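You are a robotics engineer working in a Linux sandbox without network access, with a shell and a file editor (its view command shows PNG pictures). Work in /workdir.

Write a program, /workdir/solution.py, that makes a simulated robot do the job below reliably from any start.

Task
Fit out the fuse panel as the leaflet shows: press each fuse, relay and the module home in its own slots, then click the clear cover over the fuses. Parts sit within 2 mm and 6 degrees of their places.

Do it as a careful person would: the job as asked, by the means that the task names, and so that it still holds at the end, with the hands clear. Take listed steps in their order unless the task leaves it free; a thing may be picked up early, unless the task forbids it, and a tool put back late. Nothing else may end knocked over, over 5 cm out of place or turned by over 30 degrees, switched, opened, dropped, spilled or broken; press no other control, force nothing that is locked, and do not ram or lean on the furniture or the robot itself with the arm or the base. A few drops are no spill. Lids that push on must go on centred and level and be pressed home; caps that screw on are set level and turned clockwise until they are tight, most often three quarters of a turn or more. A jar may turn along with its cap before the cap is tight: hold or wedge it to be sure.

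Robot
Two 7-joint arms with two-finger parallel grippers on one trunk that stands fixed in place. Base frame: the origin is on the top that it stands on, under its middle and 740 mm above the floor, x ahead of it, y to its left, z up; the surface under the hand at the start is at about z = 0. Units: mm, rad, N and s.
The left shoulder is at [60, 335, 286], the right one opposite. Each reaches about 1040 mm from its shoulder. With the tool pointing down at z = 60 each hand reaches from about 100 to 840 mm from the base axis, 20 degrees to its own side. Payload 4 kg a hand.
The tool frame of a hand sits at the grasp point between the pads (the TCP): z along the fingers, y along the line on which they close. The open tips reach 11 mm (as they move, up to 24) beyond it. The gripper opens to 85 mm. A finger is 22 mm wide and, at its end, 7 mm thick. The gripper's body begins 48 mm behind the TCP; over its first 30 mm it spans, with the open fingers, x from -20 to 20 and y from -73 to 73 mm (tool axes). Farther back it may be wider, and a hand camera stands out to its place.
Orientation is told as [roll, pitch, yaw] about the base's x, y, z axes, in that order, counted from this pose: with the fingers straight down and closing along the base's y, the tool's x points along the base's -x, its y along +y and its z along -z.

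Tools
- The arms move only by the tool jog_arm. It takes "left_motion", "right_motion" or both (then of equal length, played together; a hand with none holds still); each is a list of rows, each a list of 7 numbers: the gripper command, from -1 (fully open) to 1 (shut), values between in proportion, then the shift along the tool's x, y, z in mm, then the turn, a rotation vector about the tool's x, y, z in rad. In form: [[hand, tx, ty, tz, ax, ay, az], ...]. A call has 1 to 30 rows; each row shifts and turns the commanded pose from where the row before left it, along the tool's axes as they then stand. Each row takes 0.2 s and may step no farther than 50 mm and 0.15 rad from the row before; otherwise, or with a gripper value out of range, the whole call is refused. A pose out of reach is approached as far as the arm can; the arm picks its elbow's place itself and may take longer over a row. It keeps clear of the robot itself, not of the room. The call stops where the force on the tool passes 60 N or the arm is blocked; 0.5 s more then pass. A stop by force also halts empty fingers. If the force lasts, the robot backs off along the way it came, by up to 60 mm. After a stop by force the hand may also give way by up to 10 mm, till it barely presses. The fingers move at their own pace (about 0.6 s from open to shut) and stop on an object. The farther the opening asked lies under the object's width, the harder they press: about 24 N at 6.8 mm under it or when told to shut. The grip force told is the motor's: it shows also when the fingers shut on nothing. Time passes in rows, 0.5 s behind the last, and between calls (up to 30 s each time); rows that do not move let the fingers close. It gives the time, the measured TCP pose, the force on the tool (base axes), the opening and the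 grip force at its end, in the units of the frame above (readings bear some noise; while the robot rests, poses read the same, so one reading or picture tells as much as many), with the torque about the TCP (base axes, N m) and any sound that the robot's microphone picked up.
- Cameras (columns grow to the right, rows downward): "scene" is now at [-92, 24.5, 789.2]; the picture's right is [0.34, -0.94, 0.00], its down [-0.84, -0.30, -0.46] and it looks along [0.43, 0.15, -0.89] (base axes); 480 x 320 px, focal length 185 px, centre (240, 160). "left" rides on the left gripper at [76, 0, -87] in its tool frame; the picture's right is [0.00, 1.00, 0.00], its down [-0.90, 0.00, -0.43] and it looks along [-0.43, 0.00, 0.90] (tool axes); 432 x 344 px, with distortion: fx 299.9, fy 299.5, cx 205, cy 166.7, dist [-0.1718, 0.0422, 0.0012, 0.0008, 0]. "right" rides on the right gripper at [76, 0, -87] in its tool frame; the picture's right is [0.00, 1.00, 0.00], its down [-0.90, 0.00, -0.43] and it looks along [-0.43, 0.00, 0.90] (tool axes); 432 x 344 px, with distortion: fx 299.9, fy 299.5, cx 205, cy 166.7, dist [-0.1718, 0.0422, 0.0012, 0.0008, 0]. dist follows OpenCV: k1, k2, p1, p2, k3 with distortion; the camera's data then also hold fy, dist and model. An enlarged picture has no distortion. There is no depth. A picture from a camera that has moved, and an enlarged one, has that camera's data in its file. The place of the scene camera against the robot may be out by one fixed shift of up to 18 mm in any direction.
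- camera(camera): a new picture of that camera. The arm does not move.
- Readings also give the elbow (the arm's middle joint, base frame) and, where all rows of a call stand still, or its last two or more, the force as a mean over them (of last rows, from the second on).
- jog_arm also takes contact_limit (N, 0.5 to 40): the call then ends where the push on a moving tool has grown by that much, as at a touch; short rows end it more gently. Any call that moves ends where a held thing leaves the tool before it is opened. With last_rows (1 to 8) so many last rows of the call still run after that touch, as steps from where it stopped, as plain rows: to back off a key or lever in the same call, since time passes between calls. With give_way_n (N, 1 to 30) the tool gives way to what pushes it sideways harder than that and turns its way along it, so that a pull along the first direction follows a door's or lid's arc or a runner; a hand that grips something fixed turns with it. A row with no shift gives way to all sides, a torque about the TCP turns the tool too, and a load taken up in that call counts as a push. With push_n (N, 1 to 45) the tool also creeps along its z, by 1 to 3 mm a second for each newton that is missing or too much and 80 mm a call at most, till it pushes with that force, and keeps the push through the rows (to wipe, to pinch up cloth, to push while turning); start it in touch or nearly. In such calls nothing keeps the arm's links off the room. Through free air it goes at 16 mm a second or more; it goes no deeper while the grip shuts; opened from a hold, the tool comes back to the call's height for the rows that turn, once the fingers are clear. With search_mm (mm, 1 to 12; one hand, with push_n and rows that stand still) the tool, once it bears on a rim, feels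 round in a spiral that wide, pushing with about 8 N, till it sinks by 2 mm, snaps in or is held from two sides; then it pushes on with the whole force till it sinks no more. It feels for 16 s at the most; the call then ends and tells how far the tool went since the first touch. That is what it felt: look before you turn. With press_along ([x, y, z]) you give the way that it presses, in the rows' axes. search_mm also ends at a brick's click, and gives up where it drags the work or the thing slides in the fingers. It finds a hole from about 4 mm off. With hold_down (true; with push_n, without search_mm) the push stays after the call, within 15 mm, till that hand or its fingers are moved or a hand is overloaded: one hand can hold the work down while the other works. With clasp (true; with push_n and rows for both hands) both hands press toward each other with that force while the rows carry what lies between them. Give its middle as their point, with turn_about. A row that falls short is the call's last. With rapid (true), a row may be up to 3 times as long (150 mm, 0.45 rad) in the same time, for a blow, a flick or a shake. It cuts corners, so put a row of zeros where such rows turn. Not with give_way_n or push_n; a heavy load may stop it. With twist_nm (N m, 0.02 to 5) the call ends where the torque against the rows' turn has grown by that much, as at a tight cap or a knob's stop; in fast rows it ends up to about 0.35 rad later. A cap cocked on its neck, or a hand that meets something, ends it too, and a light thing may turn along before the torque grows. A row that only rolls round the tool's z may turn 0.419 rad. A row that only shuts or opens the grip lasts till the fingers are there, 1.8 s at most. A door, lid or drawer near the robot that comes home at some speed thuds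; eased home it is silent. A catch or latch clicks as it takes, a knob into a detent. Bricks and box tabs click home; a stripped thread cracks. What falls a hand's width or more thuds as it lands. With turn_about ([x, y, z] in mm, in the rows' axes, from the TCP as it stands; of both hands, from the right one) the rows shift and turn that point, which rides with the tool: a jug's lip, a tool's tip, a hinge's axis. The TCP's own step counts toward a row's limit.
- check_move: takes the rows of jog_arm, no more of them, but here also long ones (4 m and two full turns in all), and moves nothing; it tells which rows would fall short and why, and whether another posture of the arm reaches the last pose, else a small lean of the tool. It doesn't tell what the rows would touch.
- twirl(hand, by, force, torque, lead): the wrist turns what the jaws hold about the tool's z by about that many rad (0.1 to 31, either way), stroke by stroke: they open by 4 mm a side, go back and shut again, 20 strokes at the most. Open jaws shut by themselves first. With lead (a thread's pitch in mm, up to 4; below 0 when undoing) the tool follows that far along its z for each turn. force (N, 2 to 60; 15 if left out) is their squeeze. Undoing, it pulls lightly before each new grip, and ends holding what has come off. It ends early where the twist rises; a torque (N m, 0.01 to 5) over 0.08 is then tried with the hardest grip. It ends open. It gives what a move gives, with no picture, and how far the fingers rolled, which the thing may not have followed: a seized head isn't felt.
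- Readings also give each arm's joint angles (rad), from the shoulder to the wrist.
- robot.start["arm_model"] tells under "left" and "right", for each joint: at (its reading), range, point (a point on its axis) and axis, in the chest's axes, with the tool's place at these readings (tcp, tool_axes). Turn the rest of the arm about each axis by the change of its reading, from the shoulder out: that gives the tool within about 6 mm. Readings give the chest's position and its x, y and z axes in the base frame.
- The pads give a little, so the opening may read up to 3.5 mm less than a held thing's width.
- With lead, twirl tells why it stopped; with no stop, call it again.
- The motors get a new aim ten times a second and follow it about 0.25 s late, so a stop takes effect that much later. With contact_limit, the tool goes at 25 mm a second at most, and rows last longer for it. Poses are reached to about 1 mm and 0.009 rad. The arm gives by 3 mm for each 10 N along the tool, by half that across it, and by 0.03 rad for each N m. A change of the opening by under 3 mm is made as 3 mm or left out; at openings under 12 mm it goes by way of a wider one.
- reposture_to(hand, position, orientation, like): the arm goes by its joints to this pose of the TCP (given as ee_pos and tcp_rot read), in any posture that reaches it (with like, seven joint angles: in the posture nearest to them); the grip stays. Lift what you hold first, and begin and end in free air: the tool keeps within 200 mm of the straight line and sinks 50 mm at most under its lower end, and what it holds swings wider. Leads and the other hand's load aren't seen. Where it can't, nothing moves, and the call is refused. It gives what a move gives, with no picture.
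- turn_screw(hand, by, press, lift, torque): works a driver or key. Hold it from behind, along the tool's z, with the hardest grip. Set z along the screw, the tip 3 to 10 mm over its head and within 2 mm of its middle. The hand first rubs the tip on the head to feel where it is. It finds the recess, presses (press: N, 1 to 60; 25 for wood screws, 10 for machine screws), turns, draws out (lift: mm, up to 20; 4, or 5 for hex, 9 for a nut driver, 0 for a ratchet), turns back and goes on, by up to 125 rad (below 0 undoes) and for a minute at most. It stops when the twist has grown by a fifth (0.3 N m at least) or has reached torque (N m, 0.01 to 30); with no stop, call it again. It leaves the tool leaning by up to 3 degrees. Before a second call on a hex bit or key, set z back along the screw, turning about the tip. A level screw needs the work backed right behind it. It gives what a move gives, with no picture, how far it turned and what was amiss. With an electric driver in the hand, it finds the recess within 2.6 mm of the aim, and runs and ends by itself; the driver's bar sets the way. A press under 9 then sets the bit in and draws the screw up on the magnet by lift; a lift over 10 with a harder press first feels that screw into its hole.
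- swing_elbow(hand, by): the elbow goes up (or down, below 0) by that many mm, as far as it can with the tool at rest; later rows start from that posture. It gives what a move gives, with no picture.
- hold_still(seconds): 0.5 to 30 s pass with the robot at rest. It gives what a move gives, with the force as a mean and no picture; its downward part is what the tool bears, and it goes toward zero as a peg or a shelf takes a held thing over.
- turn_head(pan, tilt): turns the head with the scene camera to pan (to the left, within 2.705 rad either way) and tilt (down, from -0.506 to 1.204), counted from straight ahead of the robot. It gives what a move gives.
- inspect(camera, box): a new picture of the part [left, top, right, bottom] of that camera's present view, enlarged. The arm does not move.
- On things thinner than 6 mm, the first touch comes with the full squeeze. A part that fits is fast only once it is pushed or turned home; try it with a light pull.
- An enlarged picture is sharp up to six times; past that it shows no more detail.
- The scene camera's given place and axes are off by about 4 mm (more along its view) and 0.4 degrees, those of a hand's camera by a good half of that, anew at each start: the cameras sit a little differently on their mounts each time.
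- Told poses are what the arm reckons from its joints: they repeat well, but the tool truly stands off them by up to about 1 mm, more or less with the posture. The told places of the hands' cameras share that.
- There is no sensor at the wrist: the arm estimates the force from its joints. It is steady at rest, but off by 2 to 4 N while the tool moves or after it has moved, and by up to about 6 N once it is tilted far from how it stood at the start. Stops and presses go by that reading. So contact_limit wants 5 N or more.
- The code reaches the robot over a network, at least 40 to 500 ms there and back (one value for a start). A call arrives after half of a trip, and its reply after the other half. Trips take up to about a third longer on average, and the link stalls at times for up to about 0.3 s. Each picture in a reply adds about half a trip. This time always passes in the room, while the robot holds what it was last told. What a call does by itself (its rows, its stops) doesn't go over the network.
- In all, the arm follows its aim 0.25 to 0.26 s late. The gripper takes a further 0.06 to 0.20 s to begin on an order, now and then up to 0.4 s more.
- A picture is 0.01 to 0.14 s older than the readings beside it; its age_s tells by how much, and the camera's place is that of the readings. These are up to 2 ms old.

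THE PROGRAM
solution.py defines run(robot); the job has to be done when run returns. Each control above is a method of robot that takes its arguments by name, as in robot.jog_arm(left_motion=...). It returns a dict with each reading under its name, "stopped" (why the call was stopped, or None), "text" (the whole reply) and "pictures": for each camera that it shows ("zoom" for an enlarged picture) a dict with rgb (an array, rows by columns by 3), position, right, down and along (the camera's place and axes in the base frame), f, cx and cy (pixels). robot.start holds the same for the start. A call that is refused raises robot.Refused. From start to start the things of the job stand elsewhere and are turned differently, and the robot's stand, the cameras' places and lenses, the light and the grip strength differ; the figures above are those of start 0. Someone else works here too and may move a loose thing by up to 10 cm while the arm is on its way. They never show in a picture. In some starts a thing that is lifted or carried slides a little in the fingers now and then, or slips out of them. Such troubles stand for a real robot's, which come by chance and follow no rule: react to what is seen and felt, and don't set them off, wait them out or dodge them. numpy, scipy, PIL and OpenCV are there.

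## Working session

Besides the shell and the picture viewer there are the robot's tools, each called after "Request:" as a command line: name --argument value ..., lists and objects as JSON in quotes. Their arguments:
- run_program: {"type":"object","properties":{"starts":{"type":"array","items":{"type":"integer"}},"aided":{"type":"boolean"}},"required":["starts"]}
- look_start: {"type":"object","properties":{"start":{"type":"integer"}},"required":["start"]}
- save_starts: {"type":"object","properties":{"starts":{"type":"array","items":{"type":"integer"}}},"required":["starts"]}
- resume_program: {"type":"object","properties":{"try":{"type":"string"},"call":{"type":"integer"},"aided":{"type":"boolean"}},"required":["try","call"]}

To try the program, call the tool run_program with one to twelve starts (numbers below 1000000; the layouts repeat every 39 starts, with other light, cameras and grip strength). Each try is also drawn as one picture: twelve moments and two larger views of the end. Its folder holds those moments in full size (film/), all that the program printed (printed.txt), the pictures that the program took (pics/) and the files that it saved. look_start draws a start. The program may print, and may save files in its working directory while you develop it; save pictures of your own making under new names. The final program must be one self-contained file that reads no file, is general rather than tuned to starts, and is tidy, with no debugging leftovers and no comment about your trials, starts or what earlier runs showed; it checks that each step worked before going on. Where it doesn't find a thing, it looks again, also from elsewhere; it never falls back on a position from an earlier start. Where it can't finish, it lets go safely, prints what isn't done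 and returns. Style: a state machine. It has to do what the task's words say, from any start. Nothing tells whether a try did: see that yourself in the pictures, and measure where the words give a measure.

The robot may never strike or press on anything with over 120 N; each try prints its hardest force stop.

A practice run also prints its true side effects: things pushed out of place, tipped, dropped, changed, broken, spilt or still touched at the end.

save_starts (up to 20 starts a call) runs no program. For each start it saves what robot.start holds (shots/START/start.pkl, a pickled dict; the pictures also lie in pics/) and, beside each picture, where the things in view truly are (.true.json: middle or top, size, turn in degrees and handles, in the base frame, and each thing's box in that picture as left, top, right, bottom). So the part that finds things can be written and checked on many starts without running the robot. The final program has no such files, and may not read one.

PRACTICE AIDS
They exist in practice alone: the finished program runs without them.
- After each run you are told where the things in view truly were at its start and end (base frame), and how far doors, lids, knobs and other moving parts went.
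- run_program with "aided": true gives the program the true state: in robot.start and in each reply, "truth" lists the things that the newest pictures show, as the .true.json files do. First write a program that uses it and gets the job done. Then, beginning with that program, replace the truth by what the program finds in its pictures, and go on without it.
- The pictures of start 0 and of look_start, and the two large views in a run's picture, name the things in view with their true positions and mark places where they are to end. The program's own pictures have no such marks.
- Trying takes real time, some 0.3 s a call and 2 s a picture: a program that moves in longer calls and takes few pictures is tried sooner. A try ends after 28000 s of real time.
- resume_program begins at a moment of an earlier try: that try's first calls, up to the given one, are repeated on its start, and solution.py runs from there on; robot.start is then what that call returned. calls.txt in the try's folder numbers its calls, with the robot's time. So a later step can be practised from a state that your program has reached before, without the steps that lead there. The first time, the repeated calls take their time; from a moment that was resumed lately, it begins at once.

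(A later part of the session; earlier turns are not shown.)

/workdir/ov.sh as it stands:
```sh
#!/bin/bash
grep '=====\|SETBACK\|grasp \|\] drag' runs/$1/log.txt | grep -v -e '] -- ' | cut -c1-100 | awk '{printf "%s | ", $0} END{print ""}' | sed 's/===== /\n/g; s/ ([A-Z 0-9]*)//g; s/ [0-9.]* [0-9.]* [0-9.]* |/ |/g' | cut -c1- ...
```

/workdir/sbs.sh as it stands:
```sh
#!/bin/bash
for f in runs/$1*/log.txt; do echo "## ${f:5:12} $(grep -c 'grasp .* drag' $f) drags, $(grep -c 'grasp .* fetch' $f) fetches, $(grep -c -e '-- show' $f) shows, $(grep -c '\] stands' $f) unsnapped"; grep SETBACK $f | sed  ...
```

Request:
run_program --starts '[156,157,158,160,161,162,163,164,165,166,167,177]' --aided true

```text
start 156: the program ran to its end; ended at 1205 s after 778 calls; force stops 0; side effects: none; picture: runs/048_start156/film.png
truly, at the start (base frame, mm): red fuse middle [446.0, 232.0, 2.0], turned -110.0 degrees; orange fuse middle [389.0, 449.0, 2.0], turned 73.0 degrees; green fuse middle [322.0, 419.0, 2.0], turned -74.0 degrees; yellow fuse middle [423.0, 109.0, 2.0], turned 115.0 degrees; black relay middle [415.0, 49.0, 14.0], turned -55.0 degrees; blue relay middle [318.0, -171.0, 14.0], turned -49.0 degrees; black relay middle [177.0, 62.0, 14.0], turned -139.0 degrees; flasher relay middle [450.0, 176.0, 15.0], turned -73.0 degrees; ignition module middle [449.0, -54.0, 12.0], turned -87.0 degrees; fuse cover middle [375.0, 315.0, 18.0], turned -84.0 degrees; ignition holder middle [377.0, -52.0, 7.0], turned -90.0 degrees; relay holder middle [264.0, -62.0, 7.0], turned -90.0 degrees; fuse panel leaflet middle [599.0, 131.0, 133.0], turned -88.0 degrees; red banded input gear middle [312.0, -252.0, 10.0], turned -90.0 degrees;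 input shaft middle [442.0, -325.0, 59.0], turned -90.0 degrees; yellow banded input gear middle [357.0, -317.0, 10.0], turned -90.0 degrees
truly, at the end (base frame, mm): red fuse middle [260.0, 210.0, 32.0], turned 90.0 degrees; orange fuse middle [260.0, 183.0, 32.0], turned 90.0 degrees; green fuse middle [260.0, 156.0, 32.0], turned 90.0 degrees; blue fuse middle [234.0, 183.0, 32.0], turned 90.0 degrees; black relay middle [307.0, 210.0, 30.0], turned -90.0 degrees; blue relay middle [307.0, 164.0, 30.0], turned -90.0 degrees; black relay middle [307.0, 118.0, 30.0], turned -90.0 degrees; flasher relay middle [307.0, 68.0, 34.0], turned -90.0 degrees; ignition module middle [249.0, 82.0, 39.0], turned -90.0 degrees; fuse cover middle [245.0, 183.0, 40.0], turned -90.0 degrees; output shaft middle [442.0, -379.0, 59.0], turned -90.0 degrees; blue banded output gear middle [267.0, -707.0, 10.0], turned -90.0 degrees; large knurled nut middle [432.0, -467.0, 8.0], turned -180.0 degrees; white banded output gear middle [372.0, -717.0, 10.0], turned -90.0 degrees; ball bearing middle [347.0, -397.0, 5.0], turned -90.0 degrees; ball bearing middle [272.0, -397.0, 5.0], turned -90.0 degrees
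The fuse panel is fitted out.

start 157: the program ran to its end; ended at 1317 s after 1007 calls; force stops 0; side effects: none; picture: runs/048_start157/film.png
truly, at the start (base frame, mm): red fuse middle [372.0, 97.0, 2.0], turned -154.0 degrees; orange fuse middle [385.0, 243.0, 2.0], turned -85.0 degrees; yellow fuse middle [280.0, 411.0, 2.0], turned -167.0 degrees; blue fuse middle [348.0, 468.0, 2.0], turned -121.0 degrees; purple fuse middle [423.0, 159.0, 2.0], turned -137.0 degrees; black relay middle [174.0, 266.0, 14.0], turned -60.0 degrees; blue relay middle [413.0, 45.0, 14.0], turned 172.0 degrees; black relay middle [271.0, -167.0, 14.0], turned 115.0 degrees; flasher relay middle [508.0, -54.0, 15.0], turned 127.0 degrees; ignition module middle [380.0, 315.0, 12.0], turned -96.0 degrees; fuse cover middle [24.0, 214.0, 18.0], turned -90.0 degrees; ignition holder middle [377.0, -52.0, 7.0], turned -90.0 degrees; fuse holder middle [268.0, 333.0, 7.0], turned -90.0 degrees; relay holder middle [264.0, -62.0, 7.0], turned -90.0 degrees; fuse panel leaflet middle [589.0, 201.0, 133.0], turned -89.0 degrees; red banded input gear middle [312.0, -252.0, 10.0], turned -90.0 degrees
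truly, at the end (base frame, mm): orange fuse middle [260.0, 183.0, 32.0], turned 90.0 degrees; green fuse middle [260.0, 156.0, 32.0], turned 90.0 degrees; yellow fuse middle [338.0, 307.0, 2.0], turned 178.0 degrees; blue fuse middle [234.0, 183.0, 32.0], turned -90.0 degrees; purple fuse middle [234.0, 156.0, 32.0], turned 90.0 degrees; black relay middle [307.0, 118.0, 30.0], turned -90.0 degrees; blue relay middle [307.0, 164.0, 30.0], turned -90.0 degrees; black relay middle [307.0, 210.0, 30.0], turned -90.0 degrees; flasher relay middle [307.0, 68.0, 34.0], turned -90.0 degrees; ignition module middle [249.0, 82.0, 39.0], turned -90.0 degrees; fuse cover middle [24.0, 214.0, 18.0], turned -90.0 degrees; output shaft middle [442.0, -379.0, 59.0], turned -90.0 degrees; blue banded output gear middle [267.0, -707.0, 10.0], turned -90.0 degrees; large knurled nut middle [432.0, -467.0, 8.0], turned 180.0 degrees; white banded output gear middle [372.0, -717.0, 10.0], turned -90.0 degrees; ball bearing middle [272.0, -397.0, 5.0], turned -90.0 degrees
Not done: yellow fuse (FAN 20), fuse cover

start 158: the program ran to its end; ended at 1409 s after 933 calls; force stops 0; side effects: none; picture: runs/048_start158/film.png
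truly, at the start (base frame, mm): green fuse middle [369.0, 376.0, 2.0], turned -158.0 degrees; yellow fuse middle [357.0, 438.0, 2.0], turned 82.0 degrees; blue fuse middle [455.0, 449.0, 2.0], turned 116.0 degrees; black relay middle [279.0, 25.0, 14.0], turned 12.0 degrees; blue relay middle [396.0, 300.0, 14.0], turned -153.0 degrees; black relay middle [208.0, 0.0, 14.0], turned -164.0 degrees; flasher relay middle [142.0, 123.0, 15.0], turned 160.0 degrees; ignition module middle [451.0, 167.0, 12.0], turned 99.0 degrees; input shaft middle [442.0, -125.0, 59.0], turned -90.0 degrees; red banded input gear middle [312.0, -52.0, 10.0], turned -90.0 degrees; ignition holder middle [377.0, 148.0, 7.0], turned -90.0 degrees; output shaft middle [442.0, -179.0, 59.0], turned -90.0 degrees; yellow banded input gear middle [357.0, -117.0, 10.0], turned -90.0 degrees; fuse holder middle [268.0, 533.0, 7.0], turned -90.0 degrees; relay holder middle [264.0, 138.0, 7.0], turned -90.0 degrees; shaft block middle [442.0, -152.0, 12.0], turned -90.0 degrees
truly, at the end (base frame, mm): green fuse middle [260.0, 356.0, 32.0], turned 90.0 degrees; yellow fuse middle [234.0, 410.0, 32.0], turned 90.0 degrees; blue fuse middle [234.0, 383.0, 32.0], turned 90.0 degrees; black relay middle [307.0, 410.0, 30.0], turned -90.0 degrees; blue relay middle [307.0, 364.0, 30.0], turned -90.0 degrees; black relay middle [307.0, 318.0, 30.0], turned -90.0 degrees; flasher relay middle [307.0, 268.0, 34.0], turned -90.0 degrees; ignition module middle [249.0, 282.0, 39.0], turned -90.0 degrees; fuse cover middle [245.0, 383.0, 40.0], turned -90.0 degrees; fuse holder middle [269.0, 533.0, 7.0], turned -90.0 degrees; yellow banded output gear middle [272.0, -612.0, 10.0], turned -90.0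 degrees; blue banded output gear middle [267.0, -507.0, 10.0], turned -90.0 degrees; white banded output gear middle [372.0, -517.0, 10.0], turned -90.0 degrees; bearing plate middle [462.0, -536.0, 6.0], turned -90.0 degrees
The fuse panel is fitted out.

start 160: the program ran to its end; ended at 1142 s after 799 calls; force stops 0; side effects: none; picture: runs/048_start160/film.png
truly, at the start (base frame, mm): red fuse middle [358.0, 293.0, 2.0], turned -28.0 degrees; green fuse middle [250.0, 204.0, 6.0], turned -128.0 degrees; black relay middle [84.0, -39.0, 14.0], turned 50.0 degrees; blue relay middle [327.0, -190.0, 14.0], turned -87.0 degrees; black relay middle [55.0, -142.0, 14.0], turned 51.0 degrees; flasher relay middle [401.0, 3.0, 15.0], turned -115.0 degrees; ignition module middle [317.0, 77.0, 12.0], turned 85.0 degrees; fuse cover middle [350.0, 193.0, 18.0], turned 73.0 degrees; ignition holder middle [327.0, -102.0, 7.0], turned -90.0 degrees; fuse panel leaflet middle [552.0, 135.0, 133.0], turned -88.0 degrees; relay holder middle [214.0, -112.0, 7.0], turned -90.0 degrees; fuse holder middle [218.0, 283.0, 7.0], turned -90.0 degrees
truly, at the end (base frame, mm): orange fuse middle [210.0, 133.0, 32.0], turned 90.0 degrees; green fuse middle [210.0, 106.0, 32.0], turned 90.0 degrees; black relay middle [257.0, 68.0, 30.0], turned -91.0 degrees; blue relay middle [257.0, 114.0, 30.0], turned -90.0 degrees; black relay middle [257.0, 160.0, 30.0], turned -90.0 degrees; flasher relay middle [257.0, 18.0, 34.0], turned -91.0 degrees; ignition module middle [199.0, 32.0, 39.0], turned -90.0 degrees; fuse cover middle [195.0, 133.0, 40.0], turned 90.0 degrees; output shaft middle [392.0, -429.0, 59.0], turned -90.0 degrees;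 large knurled nut middle [382.0, -517.0, 8.0], turned 180.0 degrees; input shaft middle [392.0, -375.0, 59.0], turned -90.0 degrees; ball bearing middle [297.0, -447.0, 5.0], turned -90.0 degrees; ball bearing middle [222.0, -447.0, 5.0], turned -90.0 degrees; gearbox leaflet middle [580.0, -592.0, 133.0], turned -90.0 degrees; shaft block middle [392.0, -402.0, 12.0], turned -90.0 degrees; yellow banded input gear middle [307.0, -367.0, 10.0], turned -90.0 degrees
The fuse panel is fitted out.

start 161: the program ran to its end; ended at 1523 s after 854 calls; force stops 0; side effects: none; picture: runs/048_start161/film.png
truly, at the start (base frame, mm): orange fuse middle [406.0, 344.0, 2.0], turned 117.0 degrees; green fuse middle [476.0, 240.0, 2.0], turned 98.0 degrees; yellow fuse middle [334.0, 94.0, 2.0], turned 168.0 degrees; blue fuse middle [321.0, 7.0, 2.0], turned -60.0 degrees; black relay middle [311.0, -205.0, 14.0], turned 93.0 degrees; blue relay middle [391.0, -193.0, 14.0], turned -162.0 degrees; black relay middle [57.0, -87.0, 14.0], turned 177.0 degrees; flasher relay middle [400.0, 134.0, 15.0], turned -87.0 degrees; ignition module middle [387.0, 34.0, 12.0], turned -132.0 degrees; fuse cover middle [375.0, 231.0, 18.0], turned 17.0 degrees; fuse panel leaflet middle [558.0, -12.0, 133.0], turned -88.0 degrees; ignition holder middle [327.0, -102.0, 7.0], turned -90.0 degrees; relay holder middle [214.0, -112.0, 7.0], turned -90.0 degrees; input shaft middle [392.0, -375.0, 59.0], turned -90.0 degrees; fuse holder middle [218.0, 283.0, 7.0], turned -90.0 degrees; red banded input gear middle [262.0, -302.0, 10.0], turned -90.0 degrees
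truly, at the end (base frame, mm): red fuse middle [210.0, 160.0, 32.0], turned 90.0 degrees; orange fuse middle [210.0, 133.0, 32.0], turned 90.0 degrees; green fuse middle [210.0, 106.0, 32.0], turned -90.0 degrees; black relay middle [257.0, 160.0, 30.0], turned -90.0 degrees; blue relay middle [257.0, 114.0, 30.0], turned -90.0 degrees; black relay middle [257.0, 68.0, 30.0], turned -90.0 degrees; flasher relay middle [257.0, 18.0, 34.0], turned -90.0 degrees; ignition module middle [199.0, 32.0, 39.0], turned -90.0 degrees; fuse cover middle [195.0, 133.0, 40.0], turned -90.0 degrees; output shaft middle [392.0, -429.0, 59.0], turned -90.0 degrees; large knurled nut middle [382.0, -517.0, 8.0], turned 180.0 degrees; input shaft middle [392.0, -375.0, 59.0], turned -90.0 degrees; ball bearing middle [297.0, -447.0, 5.0], turned -90.0 degrees; gearbox leaflet middle [580.0, -592.0, 133.0], turned -90.0 degrees; ball bearing middle [222.0, -447.0, 5.0], turned -90.0 degrees; shaft block middle [392.0, -402.0, 12.0], turned -90.0 degrees
The fuse panel is fitted out.

start 162: the program ran to its end; ended at 1261 s after 903 calls; force stops 0; side effects: none; picture: runs/048_start162/film.png
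truly, at the start (base frame, mm): red fuse middle [244.0, 668.0, 2.0], turned 35.0 degrees; orange fuse middle [406.0, 345.0, 2.0], turned -131.0 degrees; green fuse middle [96.0, 591.0, 2.0], turned -52.0 degrees; yellow fuse middle [356.0, 530.0, 2.0], turned 107.0 degrees; black relay middle [446.0, 149.0, 14.0], turned 54.0 degrees; blue relay middle [177.0, 89.0, 14.0], turned 81.0 degrees; black relay middle [376.0, 63.0, 14.0], turned 150.0 degrees; flasher relay middle [462.0, 256.0, 15.0], turned 103.0 degrees; ignition module middle [405.0, 249.0, 12.0], turned -75.0 degrees; fuse cover middle [388.0, 450.0, 18.0], turned 99.0 degrees; ignition holder middle [377.0, 148.0, 7.0], turned -90.0 degrees; input shaft middle [442.0, -125.0, 59.0], turned -90.0 degrees; red banded input gear middle [312.0, -52.0, 10.0], turned -90.0 degrees; output shaft middle [442.0, -179.0, 59.0], turned -90.0 degrees; relay holder middle [264.0, 138.0, 7.0], turned -90.0 degrees; yellow banded input gear middle [357.0, -117.0, 10.0], turned -90.0 degrees
truly, at the end (base frame, mm): red fuse middle [260.0, 410.0, 32.0], turned 90.0 degrees; orange fuse middle [260.0, 383.0, 32.0], turned 90.0 degrees; green fuse middle [260.0, 356.0, 32.0], turned 90.0 degrees; yellow fuse middle [234.0, 410.0, 32.0], turned 90.0 degrees; blue fuse middle [234.0, 383.0, 32.0], turned 90.0 degrees; black relay middle [307.0, 318.0, 30.0], turned -90.0 degrees; blue relay middle [307.0, 364.0, 30.0], turned -91.0 degrees; black relay middle [307.0, 410.0, 30.0], turned -90.0 degrees; flasher relay middle [307.0, 268.0, 34.0], turned -90.0 degrees; ignition module middle [249.0, 282.0, 39.0], turned -90.0 degrees; fuse cover middle [245.0, 383.0, 40.0], turned -90.0 degrees; fuse holder middle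 [268.0, 533.0, 7.0], turned -90.0 degrees; yellow banded output gear middle [272.0, -612.0, 10.0], turned -90.0 degrees; blue banded output gear middle [267.0, -507.0, 10.0], turned -90.0 degrees; white banded output gear middle [372.0, -517.0, 10.0], turned -90.0 degrees; bearing plate middle [462.0, -536.0, 6.0], turned -90.0 degrees
The fuse panel is fitted out.

start 163: the program ran to its end; ended at 1604 s after 1044 calls; force stops 0; side effects: none; picture: runs/048_start163/film.png
truly, at the start (base frame, mm): orange fuse middle [367.0, -267.0, 2.0], turned -171.0 degrees; green fuse middle [372.0, 16.0, 2.0], turned -52.0 degrees; yellow fuse middle [379.0, -85.0, 2.0], turned -142.0 degrees; black relay middle [83.0, -219.0, 14.0], turned -76.0 degrees; blue relay middle [406.0, -223.0, 14.0], turned 90.0 degrees; black relay middle [311.0, -219.0, 14.0], turned 22.0 degrees; flasher relay middle [304.0, -286.0, 15.0], turned -151.0 degrees; ignition module middle [314.0, -401.0, 31.0], turned -86.0 degrees; fuse cover middle [371.0, 114.0, 18.0], turned 18.0 degrees; input shaft middle [392.0, -675.0, 59.0], turned -90.0 degrees; output shaft middle [392.0, -729.0, 59.0], turned -90.0 degrees; shaft block middle [392.0, -702.0, 12.0], turned -90.0 degrees; fuse holder middle [218.0, -17.0, 7.0], turned -90.0 degrees; yellow banded input gear middle [307.0, -667.0, 10.0], turned -90.0 degrees; fuse panel leaflet middle [571.0, -190.0, 133.0], turned -90.0 degrees; red banded input gear middle [262.0, -602.0, 10.0], turned -90.0 degrees
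truly, at the end (base frame, mm): red fuse middle [210.0, -140.0, 32.0], turned 90.0 degrees; orange fuse middle [210.0, -167.0, 32.0], turned 90.0 degrees; green fuse middle [210.0, -194.0, 32.0], turned 90.0 degrees; yellow fuse middle [184.0, -140.0, 32.0], turned 90.0 degrees; blue fuse middle [184.0, -167.0, 32.0], turned 90.0 degrees; purple fuse middle [184.0, -194.0, 32.0], turned 90.0 degrees; black relay middle [257.0, -140.0, 30.0], turned -90.0 degrees; blue relay middle [257.0, -186.0, 30.0], turned -90.0 degrees; black relay middle [257.0, -232.0, 30.0], turned -90.0 degrees; flasher relay middle [257.0, -282.0, 34.0], turned -90.0 degrees; ignition module middle [199.0, -268.0, 39.0], turned -90.0 degrees; fuse cover middle [195.0, -167.0, 40.0], turned -90.0 degrees; input shaft middle [392.0, -675.0, 59.0], turned -90.0 degrees; output shaft middle [392.0, -729.0, 59.0], turned -90.0 degrees; red banded input gear middle [262.0, -602.0, 10.0], turned -90.0 degrees; yellow banded input gear middle [307.0, -667.0, 10.0], turned -90.0 degrees
The fuse panel is fitted out.

start 164: the program ran to its end; ended at 973 s after 729 calls; force stops 0; side effects: none; picture: runs/048_start164/film.png
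truly, at the start (base frame, mm): red fuse middle [418.0, 131.0, 2.0], turned 73.0 degrees; purple fuse middle [310.0, 457.0, 2.0], turned 72.0 degrees; black relay middle [445.0, -44.0, 14.0], turned -128.0 degrees; blue relay middle [227.0, -163.0, 14.0], turned -147.0 degrees; black relay middle [286.0, -169.0, 14.0], turned -114.0 degrees; flasher relay middle [418.0, 55.0, 15.0], turned -141.0 degrees; ignition module middle [445.0, 211.0, 12.0], turned 54.0 degrees; fuse cover middle [428.0, 314.0, 18.0], turned 146.0 degrees; ignition holder middle [377.0, -52.0, 7.0], turned -90.0 degrees; relay holder middle [264.0, -62.0, 7.0], turned -90.0 degrees; fuse panel leaflet middle [612.0, 98.0, 133.0], turned -94.0 degrees; fuse holder middle [268.0, 333.0, 7.0], turned -90.0 degrees; red banded input gear middle [312.0, -252.0, 10.0], turned -90.0 degrees; input shaft middle [442.0, -325.0, 59.0], turned -90.0 degrees; yellow banded input gear middle [357.0, -317.0, 10.0], turned -90.0 degrees
truly, at the end (base frame, mm): red fuse middle [260.0, 210.0, 32.0], turned 90.0 degrees; blue fuse middle [234.0, 183.0, 32.0], turned 90.0 degrees; purple fuse middle [234.0, 156.0, 32.0], turned 90.0 degrees; black relay middle [307.0, 210.0, 30.0], turned -90.0 degrees; blue relay middle [307.0, 164.0, 30.0], turned -90.0 degrees; black relay middle [307.0, 118.0, 30.0], turned -90.0 degrees; flasher relay middle [307.0, 68.0, 34.0], turned -90.0 degrees; ignition module middle [249.0, 82.0, 39.0], turned -90.0 degrees; fuse cover middle [245.0, 183.0, 40.0], turned -90.0 degrees; output shaft middle [442.0, -379.0, 59.0], turned -90.0 degrees; blue banded output gear middle [267.0, -707.0, 10.0], turned -90.0 degrees; large knurled nut middle [432.0, -467.0, 8.0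], turned 180.0 degrees; white banded output gear middle [372.0, -717.0, 10.0], turned -90.0 degrees; ball bearing middle [347.0, -397.0, 5.0], turned -90.0 degrees; ball bearing middle [272.0, -397.0, 5.0], turned -90.0 degrees; input shaft middle [442.0, -325.0, 59.0], turned -90.0 degrees
The fuse panel is fitted out.

start 165: the program ran to its end; ended at 1117 s after 731 calls; force stops 0; side effects: none; picture: runs/048_start165/film.png
truly, at the start (base frame, mm): red fuse middle [413.0, 63.0, 2.0], turned -169.0 degrees; green fuse middle [351.0, 440.0, 2.0], turned -110.0 degrees; yellow fuse middle [383.0, 25.0, 2.0], turned -144.0 degrees; blue fuse middle [463.0, 160.0, 2.0], turned -109.0 degrees; purple fuse middle [468.0, 306.0, 2.0], turned 87.0 degrees; black relay middle [133.0, -35.0, 14.0], turned -95.0 degrees; blue relay middle [399.0, 142.0, 14.0], turned 114.0 degrees; black relay middle [467.0, -79.0, 14.0], turned 41.0 degrees; flasher relay middle [460.0, -164.0, 15.0], turned 179.0 degrees; ignition module middle [220.0, -207.0, 12.0], turned -64.0 degrees; fuse cover middle [402.0, 227.0, 18.0], turned -5.0 degrees; fuse panel leaflet middle [612.0, 25.0, 133.0], turned -89.0 degrees; input shaft middle [442.0, -325.0, 59.0], turned -90.0 degrees; ignition holder middle [377.0, -52.0, 7.0], turned -90.0 degrees; red banded input gear middle [312.0, -252.0, 10.0], turned -90.0 degrees; output shaft middle [442.0, -379.0, 59.0], turned -90.0 degrees
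truly, at the end (base frame, mm): red fuse middle [260.0, 210.0, 32.0], turned 90.0 degrees; orange fuse middle [260.0, 183.0, 32.0], turned 90.0 degrees; green fuse middle [260.0, 156.0, 32.0], turned 90.0 degrees; yellow fuse middle [234.0, 210.0, 32.0], turned 90.0 degrees; blue fuse middle [234.0, 183.0, 32.0], turned 90.0 degrees; purple fuse middle [234.0, 156.0, 32.0], turned 90.0 degrees; black relay middle [307.0, 118.0, 30.0], turned -90.0 degrees; blue relay middle [307.0, 164.0, 30.0], turned -90.0 degrees; black relay middle [307.0, 210.0, 30.0], turned -90.0 degrees; flasher relay middle [307.0, 68.0, 34.0], turned -90.0 degrees; ignition module middle [249.0, 82.0, 39.0], turned -90.0 degrees; fuse cover middle [245.0, 183.0, 40.0], turned -90.0 degrees; output shaft middle [442.0, -379.0, 59.0], turned -90.0 degrees; blue banded output gear middle [267.0, -707.0, 10.0], turned -90.0 degrees; large knurled nut middle [432.0, -467.0, 8.0], turned 180.0 degrees; white banded output gear middle [372.0, -717.0, 10.0], turned -90.0 degrees
The fuse panel is fitted out.

start 166: the program ran to its end; ended at 1445 s after 909 calls; force stops 0; side effects: none; picture: runs/048_start166/film.png
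truly, at the start (base frame, mm): green fuse middle [138.0, 138.0, 2.0], turned 68.0 degrees; yellow fuse middle [387.0, 340.0, 2.0], turned 65.0 degrees; black relay middle [135.0, -67.0, 14.0], turned -107.0 degrees; blue relay middle [365.0, -175.0, 14.0], turned -68.0 degrees; black relay middle [134.0, -173.0, 14.0], turned -87.0 degrees; flasher relay middle [413.0, 37.0, 15.0], turned -74.0 degrees; ignition module middle [441.0, 127.0, 12.0], turned -41.0 degrees; fuse cover middle [389.0, 229.0, 18.0], turned -165.0 degrees; ignition holder middle [377.0, -52.0, 7.0], turned -90.0 degrees; relay holder middle [264.0, -62.0, 7.0], turned -90.0 degrees; fuse panel leaflet middle [612.0, 233.0, 133.0], turned -86.0 degrees; red banded input gear middle [312.0, -252.0, 10.0], turned -90.0 degrees; input shaft middle [442.0, -325.0, 59.0], turned -90.0 degrees; fuse holder middle [268.0, 333.0, 7.0], turned -90.0 degrees; yellow banded input gear middle [357.0, -317.0, 10.0], turned -90.0 degrees; blue banded input gear middle [267.0, -322.0, 10.0], turned -90.0 degrees
truly, at the end (base frame, mm): red fuse middle [260.0, 210.0, 32.0], turned 90.0 degrees; orange fuse middle [260.0, 183.0, 32.0], turned 90.0 degrees; yellow fuse middle [234.0, 210.0, 32.0], turned 90.0 degrees; blue fuse middle [234.0, 183.0, 32.0], turned 90.0 degrees; black relay middle [307.0, 210.0, 30.0], turned -91.0 degrees; blue relay middle [307.0, 164.0, 30.0], turned -90.0 degrees; black relay middle [307.0, 118.0, 30.0], turned -91.0 degrees; flasher relay middle [307.0, 68.0, 34.0], turned -90.0 degrees; ignition module middle [249.0, 82.0, 39.0], turned -90.0 degrees; fuse cover middle [245.0, 183.0, 40.0], turned 90.0 degrees; output shaft middle [442.0, -379.0, 59.0], turned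 -90.0 degrees; blue banded output gear middle [267.0, -707.0, 10.0], turned -90.0 degrees; large knurled nut middle [432.0, -467.0, 8.0], turned 180.0 degrees; white banded output gear middle [372.0, -717.0, 10.0], turned -90.0 degrees; ball bearing middle [347.0, -397.0, 5.0], turned -90.0 degrees; ball bearing middle [272.0, -397.0, 5.0], turned -90.0 degrees
The fuse panel is fitted out.

start 167: the program ran to its end; ended at 1137 s after 828 calls; force stops 0; side effects: none; picture: runs/048_start167/film.png
truly, at the start (base frame, mm): red fuse middle [385.0, 216.0, 2.0], turned -157.0 degrees; orange fuse middle [309.0, 618.0, 2.0], turned 140.0 degrees; green fuse middle [398.0, 435.0, 2.0], turned 149.0 degrees; purple fuse middle [433.0, 568.0, 2.0], turned 103.0 degrees; black relay middle [460.0, 139.0, 14.0], turned 105.0 degrees; blue relay middle [462.0, 208.0, 14.0], turned -53.0 degrees; black relay middle [434.0, 272.0, 14.0], turned -3.0 degrees; flasher relay middle [444.0, 400.0, 15.0], turned 108.0 degrees; ignition module middle [375.0, 354.0, 12.0], turned -98.0 degrees; fuse panel leaflet middle [615.0, 446.0, 133.0], turned -84.0 degrees; input shaft middle [442.0, -125.0, 59.0], turned -90.0 degrees; output shaft middle [442.0, -179.0, 59.0], turned -90.0 degrees; red banded input gear middle [312.0, -52.0, 10.0], turned -90.0 degrees; yellow banded input gear middle [357.0, -117.0, 10.0], turned -90.0 degrees; ignition holder middle [377.0, 148.0, 7.0], turned -90.0 degrees; shaft block middle [442.0, -152.0, 12.0], turned -90.0 degrees
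truly, at the end (base frame, mm): red fuse middle [260.0, 410.0, 32.0], turned 90.0 degrees; orange fuse middle [260.0, 383.0, 32.0], turned 90.0 degrees; green fuse middle [260.0, 356.0, 32.0], turned 90.0 degrees; purple fuse middle [234.0, 356.0, 32.0], turned 90.0 degrees; black relay middle [307.0, 410.0, 30.0], turned -90.0 degrees; blue relay middle [307.0, 364.0, 30.0], turned -90.0 degrees; black relay middle [307.0, 318.0, 30.0], turned -90.0 degrees; flasher relay middle [307.0, 268.0, 34.0], turned -90.0 degrees; ignition module middle [249.0, 282.0, 39.0], turned -90.0 degrees; fuse cover middle [245.0, 383.0, 40.0], turned -90.0 degrees; fuse holder middle [268.0, 533.0, 7.0], turned -90.0 degrees; yellow banded output gear middle [272.0, -612.0, 10.0], turned -90.0 degrees; blue banded output gear middle [267.0, -507.0, 10.0], turned -90.0 degrees; white banded output gear middle [372.0, -517.0, 10.0], turned -90.0 degrees; bearing plate middle [462.0, -536.0, 6.0], turned -90.0 degrees; fuse panel leaflet middle [615.0, 446.0, 133.0], turned -84.0 degrees
The fuse panel is fitted out.

start 177: the program ran to its end; ended at 1163 s after 763 calls; force stops 0; side effects: none; picture: runs/048_start177/film.png
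truly, at the start (base frame, mm): orange fuse middle [308.0, -223.0, 2.0], turned 169.0 degrees; yellow fuse middle [358.0, -251.0, 2.0], turned -19.0 degrees; black relay middle [389.0, -157.0, 14.0], turned -30.0 degrees; blue relay middle [415.0, -250.0, 14.0], turned -72.0 degrees; flasher relay middle [414.0, -335.0, 15.0], turned -179.0 degrees; fuse cover middle [356.0, 75.0, 18.0], turned 129.0 degrees; fuse panel leaflet middle [565.0, -243.0, 133.0], turned -89.0 degrees; input shaft middle [392.0, -675.0, 59.0], turned -90.0 degrees; output shaft middle [392.0, -729.0, 59.0], turned -90.0 degrees; ignition holder middle [327.0, -402.0, 7.0], turned -90.0 degrees; shaft block middle [392.0, -702.0, 12.0], turned -90.0 degrees; yellow banded input gear middle [307.0, -667.0, 10.0], turned -90.0 degrees; relay holder middle [214.0, -412.0, 7.0], turned -90.0 degrees; ball bearing middle [297.0, -747.0, 5.0], turned -90.0 degrees; fuse holder middle [218.0, -17.0, 7.0], turned -90.0 degrees; large knurled nut middle [382.0, -817.0, 8.0], turned 180.0 degrees
truly, at the end (base frame, mm): red fuse middle [210.0, -140.0, 32.0], turned 90.0 degrees; orange fuse middle [210.0, -167.0, 32.0], turned 90.0 degrees; blue fuse middle [184.0, -167.0, 32.0], turned 90.0 degrees; black relay middle [257.0, -140.0, 30.0], turned -91.0 degrees; blue relay middle [257.0, -186.0, 30.0], turned -90.0 degrees; black relay middle [257.0, -232.0, 30.0], turned -90.0 degrees; flasher relay middle [257.0, -282.0, 34.0], turned -90.0 degrees; ignition module middle [199.0, -268.0, 39.0], turned -90.0 degrees; fuse cover middle [195.0, -167.0, 40.0], turned 90.0 degrees; input shaft middle [392.0, -675.0, 59.0], turned -90.0 degrees; red banded input gear middle [262.0, -602.0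, 10.0], turned -90.0 degrees; yellow banded input gear middle [307.0, -667.0, 10.0], turned -90.0 degrees; red scrap tray middle [215.0, 505.0, 13.0], turned -90.0 degrees; blue banded input gear middle [217.0, -672.0, 10.0], turned -90.0 degrees; shaft block middle [392.0, -702.0, 12.0], turned -90.0 degrees; ignition holder middle [327.0, -402.0, 7.0], turned -90.0 degrees
The fuse panel is fitted out.
```

```bash
cd /workdir; ./ov.sh 048_start157 | grep yellow | cut -c1-190 | uniq -f3 -c | head -30; ./sbs.sh 048 | grep -v "DROP\|no longer there" | awk '/^##/{skip=($2~/157/)} !skip' | uniq -f1 -c | cut -c1-130
```

```text
      1 yellow fuse | [370] grasp left fetch 6.27 | [387] 
      1 yellow fuse | [394] grasp left offer 1 | [423] SETBACK yellow fuse plug the right hand did not get where it was sent (stopped in row | [425] 
      1 yellow fuse | [430] SETBACK yellow fuse approach there is no way to take the part | [432] 
      1 yellow fuse | [440] SETBACK yellow fuse approach there is no way to take the part | [442] 
      1 yellow fuse | [448] SETBACK yellow fuse approach there is no way to take the part | [450] 
      1 yellow fuse | [456] SETBACK yellow fuse approach there is no way to take the part | [458] 
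      1 yellow fuse | [464] SETBACK yellow fuse approach there is no way to take the part | [466] 
      1 yellow fuse | [472] SETBACK yellow fuse approach there is no way to take the part | [474] 
      1 yellow fuse | [480] SETBACK yellow fuse approach there is no way to take the part | [482] 
      1 yellow fuse | [488] SETBACK yellow fuse approach there is no way to take the part | [490] 
      1 yellow fuse | [496] SETBACK yellow fuse approach there is no way to take the part | [498] 
      1 yellow fuse | [504] SETBACK yellow fuse approach there is no way to take the part | [506] 
      1 yellow fuse | [512] SETBACK yellow fuse approach there is no way to take the part | [514] 
      1 yellow fuse | [520] SETBACK yellow fuse approach there is no way to take the part | [522] 
      1 yellow fuse | [528] SETBACK yellow fuse approach there is no way to take the part | [530] 
      1 yellow fuse | [536] SETBACK yellow fuse approach there is no way to take the part | [538] 
      1 yellow fuse | [544] SETBACK yellow fuse approach there is no way to take the part | [546] 
      1 yellow fuse | [552] SETBACK yellow fuse approach there is no way to take the part | [554] 
      1 yellow fuse | [560] SETBACK yellow fuse approach there is no way to take the part | [562] 
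      1 yellow fuse | [568] SETBACK yellow fuse approach there is no way to take the part | [570] 
      1 yellow fuse | [576] SETBACK yellow fuse approach there is no way to take the part | [578] 
      1 yellow fuse | [584] SETBACK yellow fuse approach there is no way to take the part | [586] 
      1 yellow fuse | [592] SETBACK yellow fuse approach there is no way to take the part | [594] 
      1 yellow fuse | [600] SETBACK yellow fuse approach there is no way to take the part | [602] 
      1 ## 048_start156 2 drags, 5 fetches, 1 shows, 0 unsnapped
      1 ## 048_start158 7 drags, 4 fetches, 1 shows, 0 unsnapped
      1 [743] black relay pick the part did not come up with the hand
      1 ## 048_start160 3 drags, 4 fetches, 1 shows, 0 unsnapped
      1 ## 048_start161 1 drags, 5 fetches, 1 shows, 0 unsnapped
      1 ## 048_start162 0 drags, 3 fetches, 3 shows, 0 unsnapped
      1 ## 048_start163 1 drags, 4 fetches, 3 shows, 1 unsnapped
      1 [942] flasher relay plug the part sits badly in the fingers
      1 ## 048_start164 0 drags, 2 fetches, 1 shows, 0 unsnapped
      1 [171] orange fuse hand_over too little of the part stands out of the fingers
      1 ## 048_start165 0 drags, 1 fetches, 1 shows, 0 unsnapped
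      1 [149] orange fuse hand_over too little of the part stands out of the fingers
      1 ## 048_start166 0 drags, 3 fetches, 6 shows, 0 unsnapped
      1 ## 048_start167 0 drags, 2 fetches, 1 shows, 0 unsnapped
      1 ## 048_start177 1 drags, 3 fetches, 1 shows, 0 unsnapped
```

```bash
cd /workdir && wc -l src/*.py
```

```text
    86 src/10_math.py
   126 src/20_shape.py
   181 src/30_fit.py
   193 src/40_models.py
   247 src/50_hand.py
   133 src/60_bench.py
   138 src/65_spot.py
   137 src/70_grasp.py
   275 src/80_job.py
   279 src/85_pick.py
   147 src/90_plug.py
  1942 total
```

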